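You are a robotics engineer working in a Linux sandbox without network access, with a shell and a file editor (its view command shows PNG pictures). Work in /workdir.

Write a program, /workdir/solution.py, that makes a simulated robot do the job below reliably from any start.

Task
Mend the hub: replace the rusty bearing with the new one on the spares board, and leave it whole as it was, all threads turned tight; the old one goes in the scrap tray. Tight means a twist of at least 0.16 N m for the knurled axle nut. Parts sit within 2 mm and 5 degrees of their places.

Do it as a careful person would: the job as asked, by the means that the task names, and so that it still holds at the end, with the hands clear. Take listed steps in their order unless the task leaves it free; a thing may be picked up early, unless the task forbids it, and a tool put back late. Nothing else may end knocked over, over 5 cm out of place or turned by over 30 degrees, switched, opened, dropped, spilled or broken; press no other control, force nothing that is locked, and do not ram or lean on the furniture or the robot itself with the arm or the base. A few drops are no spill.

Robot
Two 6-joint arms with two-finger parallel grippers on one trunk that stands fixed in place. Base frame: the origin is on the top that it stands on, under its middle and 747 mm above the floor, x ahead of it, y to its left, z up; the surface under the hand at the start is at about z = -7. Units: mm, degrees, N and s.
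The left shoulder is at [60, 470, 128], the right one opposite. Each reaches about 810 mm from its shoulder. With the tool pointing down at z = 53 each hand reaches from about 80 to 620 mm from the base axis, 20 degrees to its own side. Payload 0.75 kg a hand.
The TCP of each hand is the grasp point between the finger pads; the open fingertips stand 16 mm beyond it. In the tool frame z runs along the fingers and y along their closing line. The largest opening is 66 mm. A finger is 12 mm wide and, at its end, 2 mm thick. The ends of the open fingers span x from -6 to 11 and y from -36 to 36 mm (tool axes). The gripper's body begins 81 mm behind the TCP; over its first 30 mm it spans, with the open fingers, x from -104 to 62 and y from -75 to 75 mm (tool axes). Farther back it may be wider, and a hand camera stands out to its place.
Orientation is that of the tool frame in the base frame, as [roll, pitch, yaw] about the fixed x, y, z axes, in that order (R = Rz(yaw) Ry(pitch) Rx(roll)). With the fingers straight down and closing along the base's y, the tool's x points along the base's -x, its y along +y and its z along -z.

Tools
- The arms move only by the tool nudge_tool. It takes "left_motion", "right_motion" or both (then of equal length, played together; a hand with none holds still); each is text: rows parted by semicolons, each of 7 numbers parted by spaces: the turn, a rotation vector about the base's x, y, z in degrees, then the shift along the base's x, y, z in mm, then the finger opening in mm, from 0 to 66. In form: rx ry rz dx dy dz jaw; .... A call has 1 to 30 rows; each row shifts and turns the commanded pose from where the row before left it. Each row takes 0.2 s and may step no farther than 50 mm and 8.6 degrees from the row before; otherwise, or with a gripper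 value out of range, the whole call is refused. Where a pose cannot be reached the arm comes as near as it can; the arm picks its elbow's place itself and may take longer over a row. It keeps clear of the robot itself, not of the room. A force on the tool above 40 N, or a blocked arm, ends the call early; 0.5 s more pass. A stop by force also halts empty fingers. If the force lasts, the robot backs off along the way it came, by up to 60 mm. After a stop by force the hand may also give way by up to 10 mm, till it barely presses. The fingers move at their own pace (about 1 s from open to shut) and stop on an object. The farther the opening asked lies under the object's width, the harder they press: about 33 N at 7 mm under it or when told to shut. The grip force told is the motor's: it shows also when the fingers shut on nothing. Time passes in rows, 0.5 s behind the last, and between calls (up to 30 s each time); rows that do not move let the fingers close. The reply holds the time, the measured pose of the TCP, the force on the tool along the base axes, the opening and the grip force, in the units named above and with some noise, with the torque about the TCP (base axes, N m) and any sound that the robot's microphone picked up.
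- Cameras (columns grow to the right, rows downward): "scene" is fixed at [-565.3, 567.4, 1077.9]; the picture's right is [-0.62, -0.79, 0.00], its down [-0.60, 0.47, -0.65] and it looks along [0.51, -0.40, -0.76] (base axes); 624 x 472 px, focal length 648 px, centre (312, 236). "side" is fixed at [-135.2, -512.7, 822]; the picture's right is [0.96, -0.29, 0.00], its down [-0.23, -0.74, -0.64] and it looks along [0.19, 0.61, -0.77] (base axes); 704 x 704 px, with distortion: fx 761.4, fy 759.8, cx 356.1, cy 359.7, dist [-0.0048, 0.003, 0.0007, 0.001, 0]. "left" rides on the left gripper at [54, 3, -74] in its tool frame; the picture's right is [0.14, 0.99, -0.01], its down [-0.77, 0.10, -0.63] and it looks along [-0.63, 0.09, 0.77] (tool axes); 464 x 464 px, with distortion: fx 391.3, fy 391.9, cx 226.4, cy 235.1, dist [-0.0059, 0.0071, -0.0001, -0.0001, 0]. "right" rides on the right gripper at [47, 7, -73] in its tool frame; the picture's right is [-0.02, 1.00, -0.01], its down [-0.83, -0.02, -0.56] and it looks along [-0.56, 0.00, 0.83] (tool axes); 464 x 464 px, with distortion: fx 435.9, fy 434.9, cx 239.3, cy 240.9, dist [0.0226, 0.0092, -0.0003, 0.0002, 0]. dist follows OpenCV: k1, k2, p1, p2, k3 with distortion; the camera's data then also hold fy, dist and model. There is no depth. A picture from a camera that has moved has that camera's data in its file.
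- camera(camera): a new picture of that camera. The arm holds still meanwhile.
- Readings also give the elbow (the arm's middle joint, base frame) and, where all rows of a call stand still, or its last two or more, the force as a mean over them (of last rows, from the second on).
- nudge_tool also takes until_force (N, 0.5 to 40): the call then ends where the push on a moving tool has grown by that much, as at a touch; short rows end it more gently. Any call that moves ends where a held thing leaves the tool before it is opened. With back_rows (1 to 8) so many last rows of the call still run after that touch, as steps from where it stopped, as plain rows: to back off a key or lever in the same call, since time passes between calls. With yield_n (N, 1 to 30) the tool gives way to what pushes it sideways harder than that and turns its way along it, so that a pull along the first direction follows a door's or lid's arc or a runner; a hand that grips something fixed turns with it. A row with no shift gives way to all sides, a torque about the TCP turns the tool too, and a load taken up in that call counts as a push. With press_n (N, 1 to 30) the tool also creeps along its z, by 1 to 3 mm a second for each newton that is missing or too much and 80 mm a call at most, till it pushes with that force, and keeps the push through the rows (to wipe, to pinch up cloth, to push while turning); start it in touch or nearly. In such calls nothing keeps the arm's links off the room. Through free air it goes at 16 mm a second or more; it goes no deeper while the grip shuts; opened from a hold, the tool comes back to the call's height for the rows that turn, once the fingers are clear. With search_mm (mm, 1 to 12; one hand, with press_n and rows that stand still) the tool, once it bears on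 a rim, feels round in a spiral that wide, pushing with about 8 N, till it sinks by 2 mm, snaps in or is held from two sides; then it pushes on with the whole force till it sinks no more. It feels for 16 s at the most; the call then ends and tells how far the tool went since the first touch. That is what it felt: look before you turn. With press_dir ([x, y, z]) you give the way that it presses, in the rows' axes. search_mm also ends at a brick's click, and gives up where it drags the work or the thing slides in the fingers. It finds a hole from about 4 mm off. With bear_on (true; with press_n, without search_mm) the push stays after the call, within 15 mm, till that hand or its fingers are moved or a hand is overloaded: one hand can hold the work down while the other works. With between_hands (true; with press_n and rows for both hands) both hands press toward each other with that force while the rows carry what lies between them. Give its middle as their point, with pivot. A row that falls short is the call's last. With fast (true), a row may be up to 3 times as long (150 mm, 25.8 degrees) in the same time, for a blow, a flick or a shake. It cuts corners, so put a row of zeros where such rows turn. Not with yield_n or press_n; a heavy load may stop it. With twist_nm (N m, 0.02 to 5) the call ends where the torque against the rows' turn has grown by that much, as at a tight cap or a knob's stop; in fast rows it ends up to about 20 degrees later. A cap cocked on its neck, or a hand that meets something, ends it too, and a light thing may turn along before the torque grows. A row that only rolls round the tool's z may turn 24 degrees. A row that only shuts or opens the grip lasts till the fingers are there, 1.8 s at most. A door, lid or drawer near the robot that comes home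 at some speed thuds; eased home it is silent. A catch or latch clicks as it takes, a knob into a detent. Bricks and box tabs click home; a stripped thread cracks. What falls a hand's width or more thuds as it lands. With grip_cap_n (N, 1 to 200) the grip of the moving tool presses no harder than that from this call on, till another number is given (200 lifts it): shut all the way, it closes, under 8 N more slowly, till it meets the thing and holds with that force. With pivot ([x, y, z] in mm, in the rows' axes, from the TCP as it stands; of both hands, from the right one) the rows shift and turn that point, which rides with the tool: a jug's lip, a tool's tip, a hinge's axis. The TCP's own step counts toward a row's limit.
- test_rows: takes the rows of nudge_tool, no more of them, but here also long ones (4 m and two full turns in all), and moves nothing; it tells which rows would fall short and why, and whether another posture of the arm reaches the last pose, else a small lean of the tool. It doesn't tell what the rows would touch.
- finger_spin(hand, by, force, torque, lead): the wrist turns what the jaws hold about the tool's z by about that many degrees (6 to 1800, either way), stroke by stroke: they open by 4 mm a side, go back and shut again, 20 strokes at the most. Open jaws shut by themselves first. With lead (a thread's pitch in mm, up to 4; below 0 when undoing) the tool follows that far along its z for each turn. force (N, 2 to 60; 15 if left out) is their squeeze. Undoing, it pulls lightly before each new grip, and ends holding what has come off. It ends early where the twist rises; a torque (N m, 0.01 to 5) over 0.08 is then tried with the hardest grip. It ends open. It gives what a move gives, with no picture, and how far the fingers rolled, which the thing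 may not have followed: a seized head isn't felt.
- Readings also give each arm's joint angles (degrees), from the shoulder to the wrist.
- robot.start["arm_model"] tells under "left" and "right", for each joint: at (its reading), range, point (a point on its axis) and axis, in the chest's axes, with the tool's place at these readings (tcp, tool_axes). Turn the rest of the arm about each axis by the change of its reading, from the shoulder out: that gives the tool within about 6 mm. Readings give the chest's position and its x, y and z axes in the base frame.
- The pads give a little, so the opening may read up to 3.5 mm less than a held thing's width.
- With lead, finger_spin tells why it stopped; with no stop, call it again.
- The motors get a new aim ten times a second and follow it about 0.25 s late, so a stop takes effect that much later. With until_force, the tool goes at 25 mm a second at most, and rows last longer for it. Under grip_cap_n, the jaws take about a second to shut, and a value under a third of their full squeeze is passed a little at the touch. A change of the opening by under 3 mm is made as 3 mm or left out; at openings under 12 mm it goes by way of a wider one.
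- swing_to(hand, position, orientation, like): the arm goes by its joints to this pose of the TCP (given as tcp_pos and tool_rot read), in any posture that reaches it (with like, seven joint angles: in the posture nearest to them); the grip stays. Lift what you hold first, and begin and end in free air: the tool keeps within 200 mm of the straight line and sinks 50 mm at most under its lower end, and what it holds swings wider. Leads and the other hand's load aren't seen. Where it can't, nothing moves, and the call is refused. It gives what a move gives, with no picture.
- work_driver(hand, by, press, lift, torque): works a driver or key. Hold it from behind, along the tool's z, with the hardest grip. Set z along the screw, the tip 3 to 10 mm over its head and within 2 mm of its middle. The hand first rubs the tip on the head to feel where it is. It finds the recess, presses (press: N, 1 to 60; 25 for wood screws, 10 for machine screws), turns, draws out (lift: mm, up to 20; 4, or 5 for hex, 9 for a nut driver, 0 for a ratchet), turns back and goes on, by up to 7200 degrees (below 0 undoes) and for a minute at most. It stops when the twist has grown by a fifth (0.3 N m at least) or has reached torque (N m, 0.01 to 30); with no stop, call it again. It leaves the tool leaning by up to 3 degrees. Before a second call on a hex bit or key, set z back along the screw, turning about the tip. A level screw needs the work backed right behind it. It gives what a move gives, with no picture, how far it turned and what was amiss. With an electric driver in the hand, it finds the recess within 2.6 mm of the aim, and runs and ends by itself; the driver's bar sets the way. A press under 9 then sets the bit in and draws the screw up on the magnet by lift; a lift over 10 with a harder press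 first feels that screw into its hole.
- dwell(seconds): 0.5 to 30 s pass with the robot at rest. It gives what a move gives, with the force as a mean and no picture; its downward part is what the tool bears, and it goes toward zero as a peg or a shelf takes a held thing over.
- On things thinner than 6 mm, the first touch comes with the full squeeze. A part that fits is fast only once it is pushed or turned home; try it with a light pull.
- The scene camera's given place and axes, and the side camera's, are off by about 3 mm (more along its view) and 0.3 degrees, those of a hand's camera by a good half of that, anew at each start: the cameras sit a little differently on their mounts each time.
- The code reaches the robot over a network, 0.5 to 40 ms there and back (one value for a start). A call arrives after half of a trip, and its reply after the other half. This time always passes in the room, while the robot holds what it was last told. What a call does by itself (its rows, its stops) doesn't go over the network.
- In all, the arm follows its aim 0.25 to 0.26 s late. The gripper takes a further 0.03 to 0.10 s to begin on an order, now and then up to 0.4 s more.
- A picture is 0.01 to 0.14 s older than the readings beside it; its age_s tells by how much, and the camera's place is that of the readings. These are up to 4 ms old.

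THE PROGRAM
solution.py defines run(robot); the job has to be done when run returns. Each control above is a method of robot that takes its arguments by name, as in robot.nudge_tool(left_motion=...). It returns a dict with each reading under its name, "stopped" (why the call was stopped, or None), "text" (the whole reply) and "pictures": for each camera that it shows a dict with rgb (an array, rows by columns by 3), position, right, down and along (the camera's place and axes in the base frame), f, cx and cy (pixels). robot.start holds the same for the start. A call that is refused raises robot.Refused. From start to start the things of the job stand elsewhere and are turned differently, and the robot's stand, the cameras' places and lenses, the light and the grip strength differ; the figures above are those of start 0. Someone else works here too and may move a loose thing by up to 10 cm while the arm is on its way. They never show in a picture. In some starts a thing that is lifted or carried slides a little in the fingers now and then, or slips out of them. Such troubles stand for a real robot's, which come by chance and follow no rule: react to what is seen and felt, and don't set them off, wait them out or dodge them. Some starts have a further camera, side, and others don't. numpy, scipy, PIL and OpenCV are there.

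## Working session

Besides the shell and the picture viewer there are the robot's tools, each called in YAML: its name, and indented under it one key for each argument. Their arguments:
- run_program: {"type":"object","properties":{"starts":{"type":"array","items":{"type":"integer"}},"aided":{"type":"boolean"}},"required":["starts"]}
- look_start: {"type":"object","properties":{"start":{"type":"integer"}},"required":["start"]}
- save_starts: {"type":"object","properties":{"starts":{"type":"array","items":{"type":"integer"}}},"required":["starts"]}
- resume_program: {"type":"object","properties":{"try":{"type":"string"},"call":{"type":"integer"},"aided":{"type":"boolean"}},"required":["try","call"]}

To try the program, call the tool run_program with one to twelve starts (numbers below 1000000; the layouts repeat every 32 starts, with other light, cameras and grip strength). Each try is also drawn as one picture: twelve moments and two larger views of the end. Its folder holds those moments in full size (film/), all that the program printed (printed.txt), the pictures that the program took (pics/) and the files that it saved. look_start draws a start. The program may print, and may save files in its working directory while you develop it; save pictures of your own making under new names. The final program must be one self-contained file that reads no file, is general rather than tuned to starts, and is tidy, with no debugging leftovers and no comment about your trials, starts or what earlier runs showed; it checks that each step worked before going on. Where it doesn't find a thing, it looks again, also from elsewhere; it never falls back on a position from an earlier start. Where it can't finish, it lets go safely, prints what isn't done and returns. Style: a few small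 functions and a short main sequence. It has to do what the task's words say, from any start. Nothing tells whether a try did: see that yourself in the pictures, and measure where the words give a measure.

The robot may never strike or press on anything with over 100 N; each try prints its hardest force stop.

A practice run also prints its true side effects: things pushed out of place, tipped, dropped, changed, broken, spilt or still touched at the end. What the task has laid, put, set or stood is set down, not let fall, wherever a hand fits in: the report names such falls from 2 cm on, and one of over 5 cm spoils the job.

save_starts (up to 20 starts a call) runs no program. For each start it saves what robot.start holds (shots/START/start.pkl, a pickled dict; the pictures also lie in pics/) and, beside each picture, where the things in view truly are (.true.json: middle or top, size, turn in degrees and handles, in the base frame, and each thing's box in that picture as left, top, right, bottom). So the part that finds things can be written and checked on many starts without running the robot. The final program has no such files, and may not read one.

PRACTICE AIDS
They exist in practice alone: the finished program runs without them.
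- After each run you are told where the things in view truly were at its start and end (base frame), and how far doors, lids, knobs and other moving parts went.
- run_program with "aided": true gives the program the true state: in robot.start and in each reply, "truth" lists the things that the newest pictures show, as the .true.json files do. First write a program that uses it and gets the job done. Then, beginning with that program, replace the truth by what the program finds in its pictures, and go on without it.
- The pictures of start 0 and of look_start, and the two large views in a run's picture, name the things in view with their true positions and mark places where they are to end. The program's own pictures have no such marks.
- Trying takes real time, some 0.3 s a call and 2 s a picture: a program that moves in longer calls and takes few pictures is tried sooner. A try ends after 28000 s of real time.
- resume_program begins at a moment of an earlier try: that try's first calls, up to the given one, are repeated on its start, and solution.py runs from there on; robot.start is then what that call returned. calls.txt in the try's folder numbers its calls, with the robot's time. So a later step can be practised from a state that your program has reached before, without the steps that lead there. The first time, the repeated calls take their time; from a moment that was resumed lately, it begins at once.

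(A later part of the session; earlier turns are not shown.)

```bash
cd /workdir && cat src/c_arm.py src/d_bench.py
```

```text
# ---------------------------------------------------------------- moving

PINCH, TIP, PALM = 12, 4, 86                                # from the pinch point to the TCP, fingertips and palm
SAG = np.radians([0, 22, 13, 13, 13, 0]) / 10000            # of each joint, per mm of lever
GIVE = 0.001 / np.array([43, 265, 227, 37, 37, 10])         # and per mm of lever and N on the tool
FRICTION = np.radians([0.14, 0, 0.39, 0.16, 0.18, 0.15])    # how far a joint's aim must lead to move it
LOADED = np.radians([0, 0.0017, 0, 0, 0, 0])                # and how much more per mm of lever
LIMITS = np.radians([[-170, -88, 14, -85, -100, -175], [170, 78, 165, 85, 122, 175]])
HOPS = (0, 40, 100, 180, 200)                               # how high a way across the table may rise
HAND = np.array([(0, 0, -127, 38), (0, 0, -172, 40), (0, 0, -212, 45), (0, 50, -112, 30), (0, -50, -112, 30),
                 (55, 5, -91, 13), (-50, 0, -134, 16), (-84, 0, -129, 30)])     # spheres: x, y, z, radius
FINGER = np.array([(13, 10, -57, 15), (-13, 10, -57, 15), (0, 5, -24, 13), (0, 2, -4, 4)])
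FINGER_CORNERS = np.array([(8, 0, 6), (-4, 0, 6), (8, 4, 6), (30, 3, -56), (-22, 5, -56), (30, 20, -56)])


class Arm:
    """One arm: its kinematics with their calibration, and moves that allow for sag and joint friction."""

    def __init__(self, robot, hand):
        self.robot, self.hand = robot, hand
        model = robot.start['arm_model'][hand]
        joints = np.array([model['point'][k] for k in (1, 3, 5)] + [model['tcp']])
        self.shoulder = joints[0] + robot.start['chest position']
        self.links = norm(np.diff(joints, axis=0), axis=1) + [0, 0, PINCH]
        self.offset, self.base, self.barred, self.veer = np.zeros(6), frame([0, 0, 4]), [], 0
        self.jaw, self.load, self.hold, self.busy = 66, None, None, False
        side = np.sign(self.shoulder[1])
        self.home = pointing(self.shoulder + [270, -60 * side, 190], -12 * side)
        self.read(robot.start)
        self.mount = self.bracket = inv(self.reading) @ camera_pose(robot.start['pictures'][hand])
        self.aim = self.reading
        self.wake()

    def wake(self):
        """Start afresh from where the arm stands."""
        self.goal, self.trim, self.lead, self.pull = self.joints, np.zeros(6), np.zeros(6), 0
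        self.anchor()

    def anchor(self):
        """Command the present goal outright, because the sum of many relative steps drifts."""
        aim = self.aim_for(self.goal)
        angles = Rotation.from_matrix(aim[:3, :3]).as_euler('xyz', degrees=True)
        with suppress(self.robot.Refused):
            self.read(self.robot.swing_to(hand=self.hand, position=apply(aim, [0, 0, -PINCH]).tolist(),
                                          orientation=angles.tolist(), like=list(self.posture)))
            self.aim = aim
            heard(self, self.reply)  #D
        if self.aim is not aim: note('  ! anchor refused')  #D

    def chain(self, joints):
        """The elbow's place and the tool's pose as the motors read them."""
        upper, fore = Rotation.from_euler('ZY', [joints[:2], [joints[0], joints[1] + joints[2]]]).as_matrix()
        tool = fore @ Rotation.from_euler('ZYZ', joints[3:]).as_matrix()
        elbow = self.shoulder + upper[:, 2] * self.links[0]
        return elbow, frame(elbow + fore[:, 2] * self.links[1] + tool[:, 2] * self.links[2], tool)

    def solve(self, pose):
        """The inverse of chain."""
        upper, fore, hand = self.links
        x, y, z = pose[:3, 3] - pose[:3, 2] * hand - self.shoulder
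        bend = np.arccos(np.clip((x * x + y * y + z * z - upper ** 2 - fore ** 2) / (2 * upper * fore), -1, 1))
        lean = np.arctan2(np.hypot(x, y), z) - np.arctan2(fore * np.sin(bend), upper + fore * np.cos(bend))
        wrist = Rotation.from_euler('ZY', [np.arctan2(y, x), lean + bend]).as_matrix().T @ pose[:3, :3]
        twist = (np.arctan2(wrist[1, 2], wrist[0, 2]) + np.pi / 2) % np.pi - np.pi / 2
        wrist = turn([0, 0, -twist]) @ wrist
        return np.array([np.arctan2(y, x), lean, bend, twist,
                         np.arctan2(wrist[0, 2], wrist[2, 2]), np.arctan2(wrist[1, 0], wrist[1, 1])])

    def pose_at(self, joints):
        return self.base @ self.chain(joints + self.offset)[1]

    def joints_for(self, pose):
        return self.solve(inv(self.base) @ pose) - self.offset

    @property
    def pose(self):
        return self.pose_at(self.joints)

    @property
    def target(self):
        return self.pose_at(self.goal)

    def heading(self, place):
        """The way the hand likes to face at a place."""
        return np.degrees(np.arctan2(place[1] - self.shoulder[1], place[0] - self.shoulder[0])) + self.veer

    def spheres(self, joints, jaw):
        """Spheres that cover the forearm, the hand and the fingers."""
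        elbow, pose = self.chain(joints + self.offset)
        balls = np.vstack([HAND] + [(FINGER + [0, jaw / 2, 0, 0]) * [1, side, 1, 1] for side in (1, -1)])
        balls[:, :3] = apply(self.base @ pose, balls[:, :3])
        return np.vstack([np.linspace([*elbow, 45], balls[2], 6)[:-1], balls])

    def read(self, reply):
        rotation = Rotation.from_euler('xyz', reply[self.hand + '_tool_rot'], degrees=True).as_matrix()
        self.reading = frame(reply[self.hand + '_tcp_pos'], rotation) @ frame([0, 0, PINCH])
        self.joints, self.posture = self.solve(self.reading), reply[self.hand + '_joint angles']
        self.width, self.squeeze = reply[self.hand + '_grip_width'], reply[self.hand + '_finger_force']
        self.force, self.twist = reply[self.hand + '_force'][2], reply[self.hand + '_moment'][2]
        self.reply = reply  #D

    def aim_for(self, joints):
        """The pose to command so that the joints come to these angles, and pull up with the set force."""
        lever = np.array([self.chain(joints + step)[1][2, 3] for step in np.eye(6) / 1000])
        lever = 1000 * (lever - self.chain(joints)[1][2, 3])
        lead = (FRICTION + LOADED * abs(lever)) * self.lead
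        return self.chain(joints + self.trim + lead + (SAG + GIVE * self.pull) * lever)[1]

    def play(self, path, rest=0, **options):
        """Run through a list of joint goals and then some rows at rest; tells whether no twist stopped it."""
        rows, tcp = [], frame([0, 0, -PINCH])
        path = [self.goal] + list(path)
        for index, joints in enumerate(path):
            ahead = path[min(index + 2, len(path) - 1)] - self.goal
            self.lead = np.clip(self.lead + ahead / np.radians(0.16), -1, 1)
            aim = self.aim_for(joints)
            step = gap(aim @ tcp, self.aim @ tcp)
            count = 1 if options.get('fast') else int(max(norm(step[:3]) / 45, norm(step[3:]) / 0.14)) + 1
            rows += [[*np.degrees(step[3:] / count), *step[:3] / count, self.jaw]] * count
            self.goal, self.aim = joints, aim
        rows += [[0] * 6 + [self.jaw]] * rest
        for first in range(0, len(rows), 30):
            text = ';'.join(' '.join(f'{value:.4f}' for value in row) for row in rows[first:first + 30])
            try:
                reply = self.robot.nudge_tool(**{self.hand + '_motion': text}, **options)
            except self.robot.Refused as refusal:
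                raise Trouble(f'a move of the {self.hand} arm was refused') from refusal
            self.read(reply)
            heard(self, reply)  #D
            if reply['stopped'] or 'out of reach' in reply['text']:
                self.goal, self.aim = self.joints, self.reading
                self.barred += [self.joints] * ('out of reach' in reply['text'])
                if 'torque grew' in reply['text']:
                    return False
                raise Trouble(f'the {self.hand} arm was stopped on its way')
        return True

    def line(self, pose, step):
        """Joint goals along the straight line to a pose."""
        way = gap(pose, self.target)
        count = int(max(norm(way[:3]) / step, norm(way[3:]) / np.radians(5))) + 1
        return [self.joints_for(shifted(self.target, way * share)) for share in np.linspace(0, 1, count + 1)[1:]]

    def curve(self, *knots):
        """Joint goals along a smooth curve through the given ones."""
        spline = CubicSpline(np.linspace(0, 1, len(knots)), knots)
        sweep = [self.pose_at(joints) for joints in spline(np.linspace(0, 1, 9))]
        steps = np.array([gap(*pair) for pair in zip(sweep[1:], sweep)])
        count = int(8 * max(norm(steps[:, :3], axis=1).max() / 25, norm(steps[:, 3:], axis=1).max() / 0.11)) + 1
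        return list(spline(np.linspace(0, 1, count + 1)[1:]))

    def above(self, pose, height):
        """The pose raised by a height; for the greatest, the home pose swung to its side."""
        if height < HOPS[-1]:
            return raised(pose, height)
        return self.pose_at(np.r_[self.joints_for(pose)[0], self.joints_for(self.home)[1:]])

    def route(self, pose, lift, drop, inward):
        """Joint goals that lead up, across with a bulge toward the shoulder, and down to a pose."""
        start, end = self.joints_for(self.above(self.target, lift)), self.joints_for(self.above(pose, drop))
        middle = self.pose_at((start + end) / 2)
        bulge = frame(apply(upright([0, 0, 0], self.heading(middle[:3, 3])), [-inward, 0, 0]))
        middle = self.joints_for(bulge @ middle) if inward else (start + end) / 2
        return self.curve(self.goal, start) + self.curve(start, middle, end) + self.curve(end, self.joints_for(pose))

    def move(self, pose, step=8):
        self.play(self.line(pose, step))

    def creep(self, pose, stride=1, force=4):
        """Inch straight up or down to a pose, unless the resistance grows by force first; gives the mm left."""
        way = np.sign(self.pose[2, 3] - pose[2, 3])
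        height, left, free = way * (self.target[2, 3] - pose[2, 3]), abs(self.pose[2, 3] - pose[2, 3]), [8 - way]
        trace = []  #D
        while left > 0.4 and height > -10:
            height -= np.clip(left / 3, 1, stride)
            astray = gap(self.target, self.pose) * [1, 1, 0, 0.5, 0.5, 0.5]
            self.trim = np.clip(self.trim + self.joints_for(shifted(self.target, astray / 2)) - self.goal, -0.03, 0.03)
            self.move(raised(pose, way * height), 3)
            before, left = left, way * (self.pose[2, 3] - pose[2, 3])
            trace.append('%.1f/%.0f' % (left, way * self.force))  #D
            if before - left > 0.6:
                free.append(way * self.force)
            if way * self.force > np.median(free) + force:
                break
        note('   creep', int(way), ' '.join(trace), 'aim', round(height, 1), gap(self.pose, pose)[:2], 'trim', np.degrees(self.trim).round(1), level=2)  #D
        return left

    def relax(self):
        """Stay where the arm is without pushing."""
        self.goal = self.joints_for(raised(self.target, self.pose[2, 3] - self.target[2, 3]))
        self.trim, self.lead, self.pull = self.joints - self.goal, np.zeros(6), 0
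        self.play([])

    def grip(self, jaw):
        self.jaw = np.clip(jaw, 0, 66)
        self.relax()
        self.play([], rest=1)

    def roll(self, angle, rise=0, step=22, **options):
        """Turn the last joint to an angle, while the tool rises."""
        end = self.joints_for(raised(self.target, rise))
        end[5] = np.radians(angle)
        count = int(np.degrees(abs(end[5] - self.goal[5])) / step) + 1
        return self.play(np.linspace(self.goal, end, count + 1)[1:], fast=step > 8, **options)

    def view(self, past_load=True):
        """A picture from the hand's camera, in which the fingers and as a rule the load do not count."""
        picture = self.robot.camera(camera=self.hand)['pictures'][self.hand]
        self.joints = self.solve(camera_pose(picture) @ inv(self.bracket))
        view = View(picture, self.pose @ self.mount)
        for side in (1, -1):
            view.hide(apply(self.pose, (FINGER_CORNERS + [0, self.width / 2 + bool(self.load), 0]) * [1, side, 1]))
        if self.load and past_load:
            rims = [circle(1.1 * radius + 1, 1.05 * z, 16) for radius, *ends in self.load.solids for z in ends]
            view.hide(apply(self.pose @ self.hold, np.vstack(rims)))
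        return view


# ---------------------------------------------------------------- the bench and ways across it

CELL = 4
CELLS = np.stack(np.meshgrid(np.arange(-700, 700, CELL), np.arange(-700, 700, CELL), [0], indexing='ij'), -1)[:, :, 0]
LEAFLET_DEPTH, LEAFLET_WIDTH, LEAFLET_HEIGHT, LEAFLET_LEAN = 193, 420, 265, 0.5
PLINTH_MIDDLE, PLINTH_HALF = np.array([-60, 0, -128]), (160, 105, 93)      # of an arm, from its shoulder
TRUNK = np.array([(0, 0, 25, 58), (0, 0, 75, 40)] + [(22 - 0.3 * z, 0, z, 29) for z in range(110, 700, 20)])


def outside(points, middle, half_sizes):
    """How far points lie outside a box."""
    return norm(np.maximum(abs(points - middle) - half_sizes, 0), axis=1)


def distances(place):
    return norm((CELLS - place)[..., :2], axis=2)


def plan(view, image, height=0):
    """What an image of the view holds over each cell of the table, at a height."""
    return view.sample(image, view.project(CELLS + [0, 0, height]))


def find_leaflet(views):
    """The pose of the leaflet's lower edge, where a white face toward the robot stands out against the table."""
    contrasts, places = [view.colour('white') - view.colour('bare') for view in views], CELLS[::2, ::2]
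    layers = {z: sum(plan(*each, z) for each in zip(views, contrasts))[::2, ::2] for z in (-40, -15, -4, 4, 30, 80)}
    best = -np.inf, None
    for yaw in range(0, 360, 4):
        turned = upright([0, 0, 0], yaw)
        score = np.where((abs(places) < [480, 300, 1]).all(2) & (places @ turned[:3, 0] > 0), 0, -np.inf)
        for z, y in product(layers, range(-252, 253, 12)):
            spot = apply(turned, [LEAFLET_LEAN * z, y, 0])[:2] / (2 * CELL)
            weight = -1 if z < 0 else 1 if abs(y) < LEAFLET_WIDTH / 2 else -3
            score += weight * np.roll(layers[z], -spot.round().astype(int), (0, 1))
        if score.max() > best[0]:
            best = score.max(), upright(places.reshape(-1, 3)[score.argmax()], yaw)
    return best[1]


class Bench:
    """What is known of the table, the hub on it and the parts that are off the hub."""

    def __init__(self, robot):
        self.robot, self.arms = robot, [Arm(robot, 'left'), Arm(robot, 'right')]
        self.worker, self.helper = self.arms
        self.hub, self.size = None, 1.
        self.stack, self.loose = [SPACER, SHELL, BEARING, CAP, NUT], {}
        self.bare, self.leaflet = np.zeros(CELLS.shape[:2], bool), None

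    def on_axle(self, height):
        """The place on the hub's axis at a nominal height."""
        return self.hub + [0, 0, height * self.size]

    def other(self, arm):
        return self.arms[arm is self.arms[0]]

    def nearest(self, place):
        return min(self.arms, key=lambda arm: norm(arm.shoulder - place))

    def overview(self):
        """Fresh pictures of the fixed cameras; they are also entered in the map of bare table."""
        pictures = [self.robot.camera(camera=name)['pictures'][name]
                    for name in self.robot.start['pictures'] if name not in ('left', 'right')]
        views = [View(picture, raised(camera_pose(picture), 4)) for picture in pictures]
        for view in views:
            self.bare |= ndimage.binary_opening(plan(view, view.colour('bare')) > 0.9, iterations=2)
        return views

    def obstacles(self, arm, spare=(), at_once=False):
        """Spheres round the trunk, the other arm, the hub and the loose parts, except those to spare."""
        other = self.other(arm)
        balls = [TRUNK] + [[(*each.shoulder, 82)] for each in self.arms]
        joints = other.joints if other.busy or at_once else other.joints_for(other.home)
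        balls.append(other.spheres(joints, other.width))
        if self.hub is not None and AXLE not in spare:
            balls.append([(*self.hub[:2], z * self.size, r) for z, r in ((-45, 85), (60, 32), (105, 32), (140, 20))])
        for part, pose in self.loose.items():
            if part not in spare:
                sunk = part.radius ** 2 / 28
                balls.append([(*apply(pose, [0, 0, part.height * self.size - sunk]), np.hypot(part.radius, sunk) + 3)])
        return np.vstack(balls)

    def clearance(self, arm, path, obstacles, jaw, floor=-np.inf):
        """The least room in mm that the arm and its load have along a list of joint goals."""
        room = []
        for joints in path:
            balls = arm.spheres(joints, jaw)
            room += [3 * np.degrees(np.minimum(joints - LIMITS[0], LIMITS[1] - joints).min()),
                     abs(arm.shoulder[1]) + 108 - (abs(balls[:, 1]) + balls[:, 3]).max(),
                     (balls[:13, 2] - balls[:13, 3]).min() - 10, norm(balls[7, :2] - arm.shoulder[:2]) - 110]
            if arm.load:
                lowest = apply(arm.pose_at(joints) @ arm.hold, [0, 0, arm.load.radius / 2])
                balls = np.vstack([balls, [*lowest, arm.load.radius + 2]])
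            room += [(outside(balls[:, :3], each.shoulder + PLINTH_MIDDLE, PLINTH_HALF) - balls[:, 3]).min()
                     for each in self.arms]
            apart = norm(balls[:, None, :3] - obstacles[:, :3], axis=2) - balls[:, 3:] - obstacles[:, 3]
            x, y, z = apply(inv(self.leaflet), balls[:, :3]).T
            off_leaflet = np.max([0.9 * (LEAFLET_LEAN * z - x) - 8, x - LEAFLET_DEPTH, abs(y) - LEAFLET_WIDTH / 2 - 20,
                                  z - LEAFLET_HEIGHT - 5], axis=0) - balls[:, 3]
            room += [apart.min(), off_leaflet.min(), (balls[:, 2] - balls[:, 3]).min() - floor]
        return min(room)

    def roomiest(self, arm, poses, spare=(), jaw=66, rise=50, least=0):
        """Of tool poses in order of liking, the first with ample room there and above, else the roomiest."""
        obstacles, best = self.obstacles(arm, spare), (None, least)
        for pose in poses:
            path = [arm.joints_for(each) for each in (pose, raised(pose, rise), withdrawn(pose, rise))]
            if any(norm(joints - barred) < 0.25 for joints, barred in product(path, arm.barred)):
                continue
            room = self.clearance(arm, path, obstacles, jaw)
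            if room > best[1]:
                best = pose, room + 3
            if room > 15:
                break
        return best[0]

    def fits(self, arm, poses, *details):
        return self.roomiest(arm, poses, *details) is not None

    def posture(self, arm, poses, *details):
        pose = self.roomiest(arm, poses, *details)
        if pose is None:
            raise NoRoom(f'the {arm.hand} arm has no room or reach')
        return pose

    def travel(self, arm, pose):
        """Take the arm to a pose by the shortest way that is clear; an idle other arm makes room first."""
        if pose is not arm.home and not self.other(arm).busy:
            self.rest(self.other(arm))
        obstacles, best = self.obstacles(arm, at_once=True), (None, -np.inf)
        ends = [self.clearance(arm, [end], obstacles, arm.jaw, 10) for end in (arm.goal, arm.joints_for(pose))]
        for detour in sorted(product(HOPS, HOPS, (0, 70, 160)), key=sum):
            path = arm.route(pose, *detour)
            room = self.clearance(arm, path[2 * int(ends[0] < 0):], obstacles, arm.jaw, 10)
            if room > best[1] + 2:
                best = path, room
            if room > np.clip(min(ends) - 2, 5, 20):
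                break
        note('   travel', arm.hand, pose[:3, 3], np.degrees(arm.joints_for(pose)).round(), 'room', round(best[1]), 'ends', round(min(ends)), len(best[0]), level=1 if best[1] < 0 else 2)  #D
        if best[1] < min(-8, ends[0]):
            raise NoRoom(f'the {arm.hand} arm finds no clear way')
        arm.trim = np.zeros(6)
        arm.play(best[0])
        arm.anchor()

    def rest(self, arm):
        """Put the arm aside, if it is not there yet; the other one goes first if it is in the way."""
        if norm(gap(arm.home, arm.pose)[:3]) > 40:
            with suppress(NoRoom):
                return self.travel(arm, arm.home)
            for each in (self.other(arm), arm):
                if not each.busy:
                    self.travel(each, each.home)
```

```bash
cd /workdir && cat src/e_find.py src/f_handle.py
```

```text
# ---------------------------------------------------------------- finding things

SWINGS = (0, 20, -20, 40, -40, 65, -65, 90, -90, 120, -120, 150, -150)


def backed(arm, pose, distance):
    """The pose drawn back so that the camera sees its place between the fingers, or else beside the load."""
    eye = arm.mount[:3, 3]
    if not arm.load:
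        return pose @ frame(distance * eye / norm(eye))
    sight = arm.mount[:3, :3] @ [np.sign(eye @ arm.mount[:3, 0]) * (0.14 + arm.load.radius / 100), -0.32, 1]
    return pose @ frame(-eye - sight / sight[2] * (distance + arm.load.pinch - eye[2]))


def look(bench, arm, place, distance, swing=0):
    """A picture of a place from the arm's camera."""
    poses = (backed(arm, pointing(place, arm.heading(place) + swing + more, lean), distance)
             for lean in (0, 15, -15, 30, 45) for more in SWINGS)
    pose = bench.posture(arm, poses, (), 66, 0)
    arm.jaw = arm.jaw if arm.load else 66
    bench.travel(arm, pose)
    return arm.view()


def sightings(views, part, height):
    """Places on the table where the fixed cameras see the part's colour, the likeliest first."""
    places = lattice((300, 480, 0), 5) + [120, 0, 0]
    score = sum(colour_match(view, part, frame([0, 0, height]), 1, places) ** 2 for view in views)
    found = []
    while score.max() > 0.04 and len(found) < 3:
        found.append(places[score.argmax()] * 1.)
        score[norm(places - found[-1], axis=1) < 50] = 0
    return found


def guesses(bench, part, last, height=0):
    """Places to look for a thing, with the distance to look from: where it was, then farther afield."""
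    if last is not None:
        yield from ((last, 70), (last, 170))
    if part.colour:
        for arm in bench.arms:
            bench.rest(arm)
        yield from ((place, 120) for place in sightings(bench.overview(), part, height))
    places = lattice((200, 400, 0), 130) + [140., 0, 0]
    for index in np.argsort(norm(places - (bench.hub if last is None else last), axis=1)):
        yield places[index], 170


def spot_hub(bench, view, place, reach, play=(3, 3, 0.5, 0.4)):
    """Where near a place the picture shows the foot of the hub with its present parts; None if it does not."""
    base = next((part for part in bench.stack if part.colour == 'red'), AXLE)
    model = base.joined([part for part in [AXLE, *bench.stack] if part not in (base, NUT)])
    model = replace(model, screens=base.solids_of([NUT_TRAVEL] * (NUT in bench.stack)))
    pose = search(view, model, raised(frame(place), base.seat * bench.size), bench.size, reach)
    pose = fit(view, model, pose, bench.size, play)
    shown(view, model, pose, bench.size, 'hub')  #D
    if match(view, model, pose, bench.size)[0] < (0.3 if base.colour else 0.5) - 0.2 * (reach < 10):
        return None
    return apply(pose, [0, 0, model.height * bench.size]) - [0, 0, AXLE.height * bench.size]


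def sees_hub(bench, view, reach=6, place=None):
    """Whether the picture shows the hub; if so, its place is updated."""
    place = spot_hub(bench, view, bench.hub if place is None else place, reach)
    if place is not None:
        bench.hub = place * [1, 1, 0]
    return place is not None


def find_hub(bench):
    """Look at the hub from close by, after searching for it if it has been moved; gives the picture."""
    for place, distance in guesses(bench, SHELL, bench.hub, SHELL.seat):
        with suppress(NoRoom):
            if distance == 70 or sees_hub(bench, look(bench, bench.worker, place + [0, 0, 110], distance), 110, place):
                before = bench.hub
                view = look(bench, bench.worker, bench.on_axle(AXLE.height), 50)
                if sees_hub(bench, view, 30) and norm(bench.hub - before) < 15:
                    return view
    raise Trouble('the hub is not to be seen')


def height_on_axle(bench, view, part, highest):
    """How far above its seat the picture shows a part on the axle; None if it is not there."""
    model = replace(part, screens=part.solids_of([each for each in [AXLE, *bench.stack] if each.seat != part.seat]))
    pose, shifts = frame(bench.on_axle(part.seat)), np.arange(-2, highest, 0.5)[:, None] * [0, 0, 1]
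    pose = frame(shifts[match(view, model, pose, bench.size, shifts).argmax()]) @ pose
    pose = fit(view, model, pose, bench.size, (0.1, 0.1, 2, 0.1), (3, 2))
    shown(view, model, pose, bench.size, 'axle', lift=pose[2, 3] - part.seat * bench.size)  #D
    return pose[2, 3] - part.seat * bench.size if match(view, model, pose, bench.size)[0] > 0.42 else None


def spot_loose(bench, view, part, pose, reach):
    """How well, and in what pose, the picture shows a loose part that lies about as in the given pose."""
    pose = search(view, part, pose, bench.size, reach, 12 if reach < 50 else 24)
    pose = fit(view, part, pose, bench.size, (5, 5, 5, 0.3 if pose[2, 2] > 0.99 else 10))
    lowest = apply(pose, circle(part.radius * bench.size, 0, 12))[:, 2].min()
    x, y, _ = apply(inv(bench.leaflet), pose[:3, 3])
    possible = -12 < lowest < 45 and (x < 0 or abs(y) > LEAFLET_WIDTH / 2)
    return possible * match(view, part, pose, bench.size)[0], pose


def sees(bench, view, part, pose, reach):
    """Whether the picture shows a loose part near a pose, or tipped over there; if so, its pose is updated."""
    middle = frame([0, 0, part.height * bench.size / 2])
    found = [spot_loose(bench, view, part, each, reach) for each in (pose, frame(pose[:3, 3] * [1, 1, 0]))]

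    def try_tipped(place, tilt, yaws, reach):
        for yaw in yaws:
            tipped = upright(place, yaw) @ frame(rotation=turn([0, np.radians(tilt), 0])) @ inv(middle)
            score, tipped = spot_loose(bench, view, part, tipped, reach)
            found.append((score - 0.04, tipped))
        return max(found, key=itemgetter(0))

    score, best = max(found, key=itemgetter(0))
    tilts = [25] if part.colour == 'blue' or score < 0.52 else []
    if score < 0.68 and reach > 50:
        score, best = try_tipped([*pose[:2, 3], part.radius], 90, range(0, 180, 20), reach)
        tilts = [25, 50, 70, 90]
    for tilt in tilts:
        if score > 0.05 and (tilt == 90 or part.height < part.radius):
            score, best = try_tipped((best @ middle)[:3, 3], tilt, range(0, 360, 45 if tilt < 30 else 24), 10)
    pose = best  #D
    shown(view, part, pose, bench.size, 'loose', scores=np.round([found[0][0], found[1][0], score], 2))  #D
    if score > 0.52:
        bench.loose[part] = best
    return score > 0.52


def find(bench, part):
    """Look for a loose part with the camera of the nearer arm."""
    last = bench.loose[part][:3, 3] if part in bench.loose else None
    for place, distance in guesses(bench, part, last, 4):
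        with suppress(NoRoom):
            view = look(bench, bench.nearest(place), place + [0, 0, part.height], distance)
            if sees(bench, view, part, frame(place), 0.45 * (distance + 100)):
                return
    raise Trouble(f'the {part.name} is not to be seen')


def find_tray(bench, arm):
    """Look past the arm's load for a place in the tray that is well away from its walls."""
    for place, _ in guesses(bench, TRAY, bench.loose[TRAY][:3, 3] if TRAY in bench.loose else None):
        yellow = np.zeros_like(bench.bare)
        for swing in (0, 60, -60):
            with suppress(NoRoom):
                view = look(bench, arm, place, 200, swing)
                yellow |= (plan(view, view.colour('yellow'), 15) > 0.3) & (distances(place) < 200)
                blobs = cv2.findContours(yellow.astype(np.uint8), cv2.RETR_EXTERNAL, cv2.CHAIN_APPROX_NONE)[0]
                hulls = sorted(map(cv2.convexHull, blobs), key=cv2.contourArea)[-1:]
                inside = CELL * ndimage.distance_transform_edt(cv2.fillPoly(np.zeros(yellow.shape), hulls, 1))
                note('  tray', place, inside.max(), level=2)  #D
                if inside.max() < 12:
                    break
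                place = CELLS[inside > inside.max() - 5].mean(0)
                if inside.max() > 38:
                    bench.loose[TRAY] = frame(place)
                    return place
    raise Trouble('the scrap tray is not to be seen')


# ---------------------------------------------------------------- calibration

def adjust(bench, arm, looks):
    """Fit the joint offsets, the camera's mount and the hub's place and size so that all looks at it agree."""
    first = arm is bench.worker
    spread = np.r_[np.radians([3, 0.7, 0.7, 3, 3, 3]), 0, 5 * (not first), 8, np.radians([0.5, 0.5, 0]),
                   [1.5] * 3, np.radians([0.2] * 3), np.multiply([100, 100, 0, 0.06], first)]
    hub, size = bench.hub, 1 if first else bench.size

    def misfit(change):
        values, errors = change * spread, [change]
        arm.offset, arm.base = values[:6], shifted(frame([0, 0, 4]), values[6:12])
        arm.mount, bench.hub, bench.size = shifted(arm.bracket, values[12:18]), hub + values[18:21], size + values[21]
        for joints, middle, axis in looks:
            camera = arm.pose_at(joints) @ arm.mount
            error = apply(camera, middle * bench.size) - bench.on_axle(FLANGE_TOP)
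            errors += [error @ camera[:3, :3] / [0.25, 0.25, norm(middle) / 250], (camera[:2, :3] @ axis) / 0.015,
                       (arm.pose_at(joints) - arm.chain(joints)[1])[:1, 3] / 12]
        return np.concatenate(errors)

    left = misfit(least_squares(misfit, np.zeros(len(spread)), loss='soft_l1', f_scale=2).x)
    note(' adjust', np.degrees(arm.offset), gap(arm.base, frame())[2:5] * [1, 57, 57], gap(arm.mount, arm.bracket)[:3], round(bench.size, 4), bench.hub[:2], round(abs(left).max(), 1), level=2)  #D
    return abs(left).max()


def measure_shell(bench, arm, joints, view, reach, depth):
    """The joints, and the shell's flange and axis in the camera's frame; None if the picture does not show it."""
    model = replace(SHELL, screens=SHELL.solids_of([BEARING, CAP, NUT_TRAVEL]))
    view.pose = arm.pose_at(joints) @ arm.mount
    pose = search(view, model, frame(bench.on_axle(SHELL.seat)), bench.size, reach, depth)
    pose = fit(view, model, pose, bench.size, (10, 10, 10, 5), (8, 5, 3, 2, 2) if depth else (3, 2, 2))
    shown(view, model, pose, bench.size, 'cal')  #D
    if match(view, model, pose, bench.size)[0] < 0.25:
        return None
    seen = inv(view.pose) @ pose
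    return joints, apply(seen, [0, 0, (FLANGE_TOP - SHELL.seat) * bench.size]) / bench.size, seen[:3, 2]


def calibrate(bench, arm):
    """Look at the shell from several sides to learn where the hand and its camera truly are."""
    shots, looks = [], []
    for distance, swing in ((165, 0), (100, -80), (90, 0), (100, 80), (180, 60), (130, -40), (220, 0), (130, 40)):
        if len(looks) < 6 and (looks or distance > 150):
            with suppress(NoRoom):
                view = look(bench, arm, bench.on_axle(FLANGE_TOP), distance, swing)
                seen = measure_shell(bench, arm, arm.joints, view, 60, 40 if len(looks) < 3 else 8)
                if seen:
                    shots.append((arm.joints, view))
                    looks.append(seen)
                    adjust(bench, arm, looks)
    looks = list(filter(None, (measure_shell(bench, arm, *shot, 4, 0) for shot in shots)))
    if len(looks) < 4 or adjust(bench, arm, looks) > 8:
        raise Trouble(f'the pictures of the {arm.hand} camera do not agree on the hub')


def touch(bench, height, jaw):
    """Lower the fingertips, astride the axle, till they touch; gives the pose at which they would be at a height."""
    arm = bench.worker
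    find_hub(bench)
    place = bench.on_axle(height) + [0, 0, TIP]
    pose = bench.posture(arm, (pointing(place, arm.heading(place) + swing) for swing in SWINGS), [AXLE])
    arm.jaw = jaw * bench.size
    arm.move(raised(pose, (AXLE.height - height) * bench.size + 10))
    arm.creep(raised(pose, 8), stride=12)
    arm.creep(raised(pose, -8))
    arm.relax()
    return pose


def gauge_fingers(bench):
    """Touch the shell's flange to learn how far the worker's fingertips stand out from its camera."""
    arm = bench.worker
    pose = touch(bench, FLANGE_TOP, 47)
    longer = arm.pose[2, 3] - pose[2, 3]
    note(' gauge', longer, arm.width)  #D
    arm.move(raised(pose, 65))
    if abs(longer) > 7:
        raise Trouble('the fingers do not touch the flange where it is seen')
    arm.base, arm.mount = raised(arm.base, -longer), frame([0, 0, -longer]) @ arm.mount


# ---------------------------------------------------------------- handling loose parts

LEANS = (30, 15, 45, 0, -20, -45)       # between the fingers and the axis of a part that is only to be moved


def grips(bench, arm, part, pose, leans):
    """Tool poses that grip a part in the given pose with fairly level jaws, the handiest first."""
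    heading = arm.heading(pose[:3, 3])
    poses = (pose @ pointing([0, 0, part.pinch * bench.size], heading + swing, lean)
             for lean in leans for swing in range(-180, 180, 15))
    return sorted((each for each in poses if abs(each[2, 1]) < 0.45 and each[2, 2] < -0.55),
                  key=lambda each: norm(gap(each, pointing(pose[:3, 3], heading, leans[0]))[3:]) + 10 * abs(each[2, 1]))


def carries(arm, place, tilts=(0,)):
    """Tool poses that hold the load at a place, upright or at one of some tilts, the handiest first."""
    held = inv(arm.hold)
    held = upright([0, 0, 0], np.degrees(np.arctan2(held[0, 1], held[1, 1]))) @ held
    for tilt, swing in product(np.radians(tilts), SWINGS):
        tilted = frame([0, 0, arm.load.radius * abs(np.sin(tilt))], turn([0, -tilt, 0]))
        yield upright(place, arm.heading(place) + swing) @ tilted @ held


def placings(arm, place):
    """Tool poses that set the load down at a place; a bearing may touch down with its edge."""
    return carries(arm, place, (0, 15, -15, 30, -30) if arm.load.height == BEARING.height else (0,))


def holds(bench, arm, part):
    return -4 < arm.width - part.width * bench.size < 2


def grasp(bench, arm, part, rest, pose, over=0):
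    """Lower the open fingers round a part that rests in a pose, from some height over it, and grip it."""
    arm.jaw = part.width * bench.size + (7 if part in bench.stack else 18)
    arm.move(raised(pose, (part.height - part.pinch) * bench.size + over + 14))
    if arm.creep(pose, stride=10) > 3:
        raise Trouble(f'the fingers do not get round the {part.name}')
    arm.grip(0)
    note(' grasp', part.name, arm.width, arm.squeeze, 'f', arm.force, (inv(arm.pose) @ rest)[:3, 3], level=2)  #D
    if not holds(bench, arm, part):
        raise Trouble(f'the fingers missed the {part.name}')
    arm.load, arm.hold = part, inv(arm.pose) @ rest
    check_load(bench, arm)


def check_load(bench, arm):
    """Measure in a picture how the load sits in the fingers now."""
    part, view, size, held = arm.load, arm.view(past_load=False), bench.size, arm.pose @ arm.hold
    model = replace(part, colour='', screens=part.solids_of([AXLE] * (part in bench.stack)))
    poses = [fit(view, model, search(view, model, held, size, 0), size, (2, 2, 1, 0.7))]
    for tilt in (0, -0.2, 0.2):
        pose = search(view, model, arm.pose @ frame(rotation=turn([0, tilt, 0])) @ arm.hold, size, 7, 8)
        poses.append(fit(view, model, pose, size, (4, 4, 4, 4 if tilt else 1)))
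    scores = [match(view, model, pose, size)[0] - doubt for pose, doubt in zip(poses, (0, 0.08, 0.18, 0.18))]
    shown(view, model, poses[np.argmax(scores)], size, 'hand', scores=np.round(scores, 2), slid=gap(inv(arm.pose) @ poses[np.argmax(scores)], arm.hold) * [1, 1, 1, 57, 57, 57], free=gap(inv(arm.pose) @ poses[1], arm.hold) * [1, 1, 1, 57, 57, 57], held_=held, tool_=arm.pose)  #D
    if max(scores) < 0.33 or not holds(bench, arm, part):
        raise Trouble(f'the {part.name} is not in the fingers')
    arm.hold = inv(arm.pose) @ poses[np.argmax(scores)]


def let_go(arm, rise):
    """Open the fingers a little and draw them off upward."""
    arm.grip(arm.width + 14)
    arm.load = None
    arm.move(raised(arm.target, rise))


def pick_up(bench, part, arm, leans):
    """Take a loose part that has been found, once a close look shows it lying as expected."""
    for _ in range(4):
        known = bench.loose[part]
        pose = bench.posture(arm, grips(bench, arm, part, known, leans), [part, TRAY], part.width + 18)
        arm.jaw = min(part.width + 24, 66)
        bench.travel(arm, withdrawn(pose, 50))
        if not sees(bench, arm.view(), part, known, 30):
            raise Trouble(f'the {part.name} is no longer where it was')
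        rest = bench.loose[part]
        if rest[:3, 2] @ known[:3, 2] > 0.98 and norm(gap(rest, known)[:2]) < 10:
            break
    pose = min(grips(bench, arm, part, rest, leans), key=lambda each: norm(gap(each, pose)[3:]))
    grasp(bench, arm, part, rest, pose)
    del bench.loose[part]
    arm.move(raised(arm.target, 45))


def set_down(bench, arm, place):
    """Set the load down at a place by touch, and let go."""
    part = arm.load
    pose = bench.posture(arm, placings(arm, place), [TRAY], part.width + 18)
    rest = pose @ arm.hold
    bench.travel(arm, raised(pose, 50))
    check_load(bench, arm)
    arm.move(raised(rest @ inv(arm.hold), 28))
    if arm.creep(raised(rest @ inv(arm.hold), 8), stride=6) > 2 or arm.creep(raised(rest @ inv(arm.hold), -12)) < 0.5:
        raise Trouble(f'the {part.name} does not come to rest where it should')
    bench.loose[part] = frame((arm.pose @ arm.hold)[:3, 3])
    note(' set', part.name, bench.loose[part][:3, 3])  #D
    let_go(arm, 50)


def free_spot(bench, arm, taker, leans):
    """A bare place on the table where the arm can set its load down and the taker can grip it, or None."""
    margin = np.min([CELL * ndimage.distance_transform_edt(bench.bare), distances(bench.hub) - 75,
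                     *(distances(pose[:3, 3]) - part.radius - 5 for part, pose in bench.loose.items())], axis=0)
    cost = 0.3 * distances(bench.hub) - 4 * np.minimum(margin - arm.load.radius, 45) - np.minimum(distances(0), 170)
    for shoulder in (arm.shoulder, taker.shoulder):
        behind_trunk = (CELLS[..., 0] < 80) & (CELLS[..., 1] * np.sign(shoulder[1]) < 110)
        cost += 0.25 * np.maximum(abs(distances(shoulder) - 380), 70)
        cost[(margin < arm.load.radius + 12) | (distances(shoulder) > 670) | behind_trunk] = np.inf
    best = None, 0
    while np.isfinite(cost.min()) and best[1] < 14:
        place = CELLS.reshape(-1, 3)[cost.argmin()] * 1.
        options = (arm, list(placings(arm, place))), (taker, grips(bench, taker, arm.load, frame(place), leans))
        for room in (2, 8, 14):
            if room > best[1] and all(bench.fits(*each, (), arm.load.width + 18, 50, room) for each in options):
                best = place, room
        cost[distances(place) < 20] = np.inf
    return best[0]


def put_aside(bench, arm, taker, leans=(0,)):
    """Stand the arm's load on the table where the taker can grip it, if possible at one of the leans."""
    for each in (leans, LEANS):
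        place = free_spot(bench, arm, taker, each)
        if place is not None:
            return set_down(bench, arm, place)
    raise NoRoom(f'there is no free place for the {arm.load.name}')


def fetch(bench, part, taker, leans=(0,)):
    """Get a loose part into the taker's fingers at one of the leans, by way of the table as often as need be."""
    for _ in range(4):
        holder = next((arm for arm in bench.arms if arm.load is part), None)
        if holder is taker and -taker.hold[2, 2] > np.cos(np.radians(max(leans) + 18)):
            return
        if holder:
            put_aside(bench, holder, taker, leans)
        else:
            find(bench, part)
        ways = [(arm, each) for arm, each in ((taker, leans), (taker, LEANS), (bench.other(taker), LEANS))
                if bench.fits(arm, grips(bench, arm, part, bench.loose[part], each), [part, TRAY], part.width + 18)]
        pick_up(bench, part, *(ways + [(taker, leans)])[0])
    raise Trouble(f'the {part.name} does not come into the {taker.hand} hand')


def park(bench, part):
    """Stand a part that has come off the hub on the table."""
    fetch(bench, part, bench.worker, (0, *LEANS))
    put_aside(bench, bench.worker, bench.worker)


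def scrap(bench, part):
    """Lay a part in the scrap tray, and see that it lies there."""
    if TRAY not in bench.loose:
        find_tray(bench, bench.helper)
    place = bench.loose[TRAY][:3, 3]
    arm = next((arm for arm in bench.arms if arm.load is part and bench.fits(arm, placings(arm, place), [TRAY], 66, 120, 12)),
               bench.nearest(place))
    fetch(bench, part, arm, (0, *LEANS))
    place = find_tray(bench, arm)
    set_down(bench, arm, place + [0, 0, 3])
    if not sees(bench, look(bench, arm, place + [0, 0, 12], 70), part, frame(place + [0, 0, 3]), 40):
        raise Trouble(f'the {part.name} is not in the tray')
```

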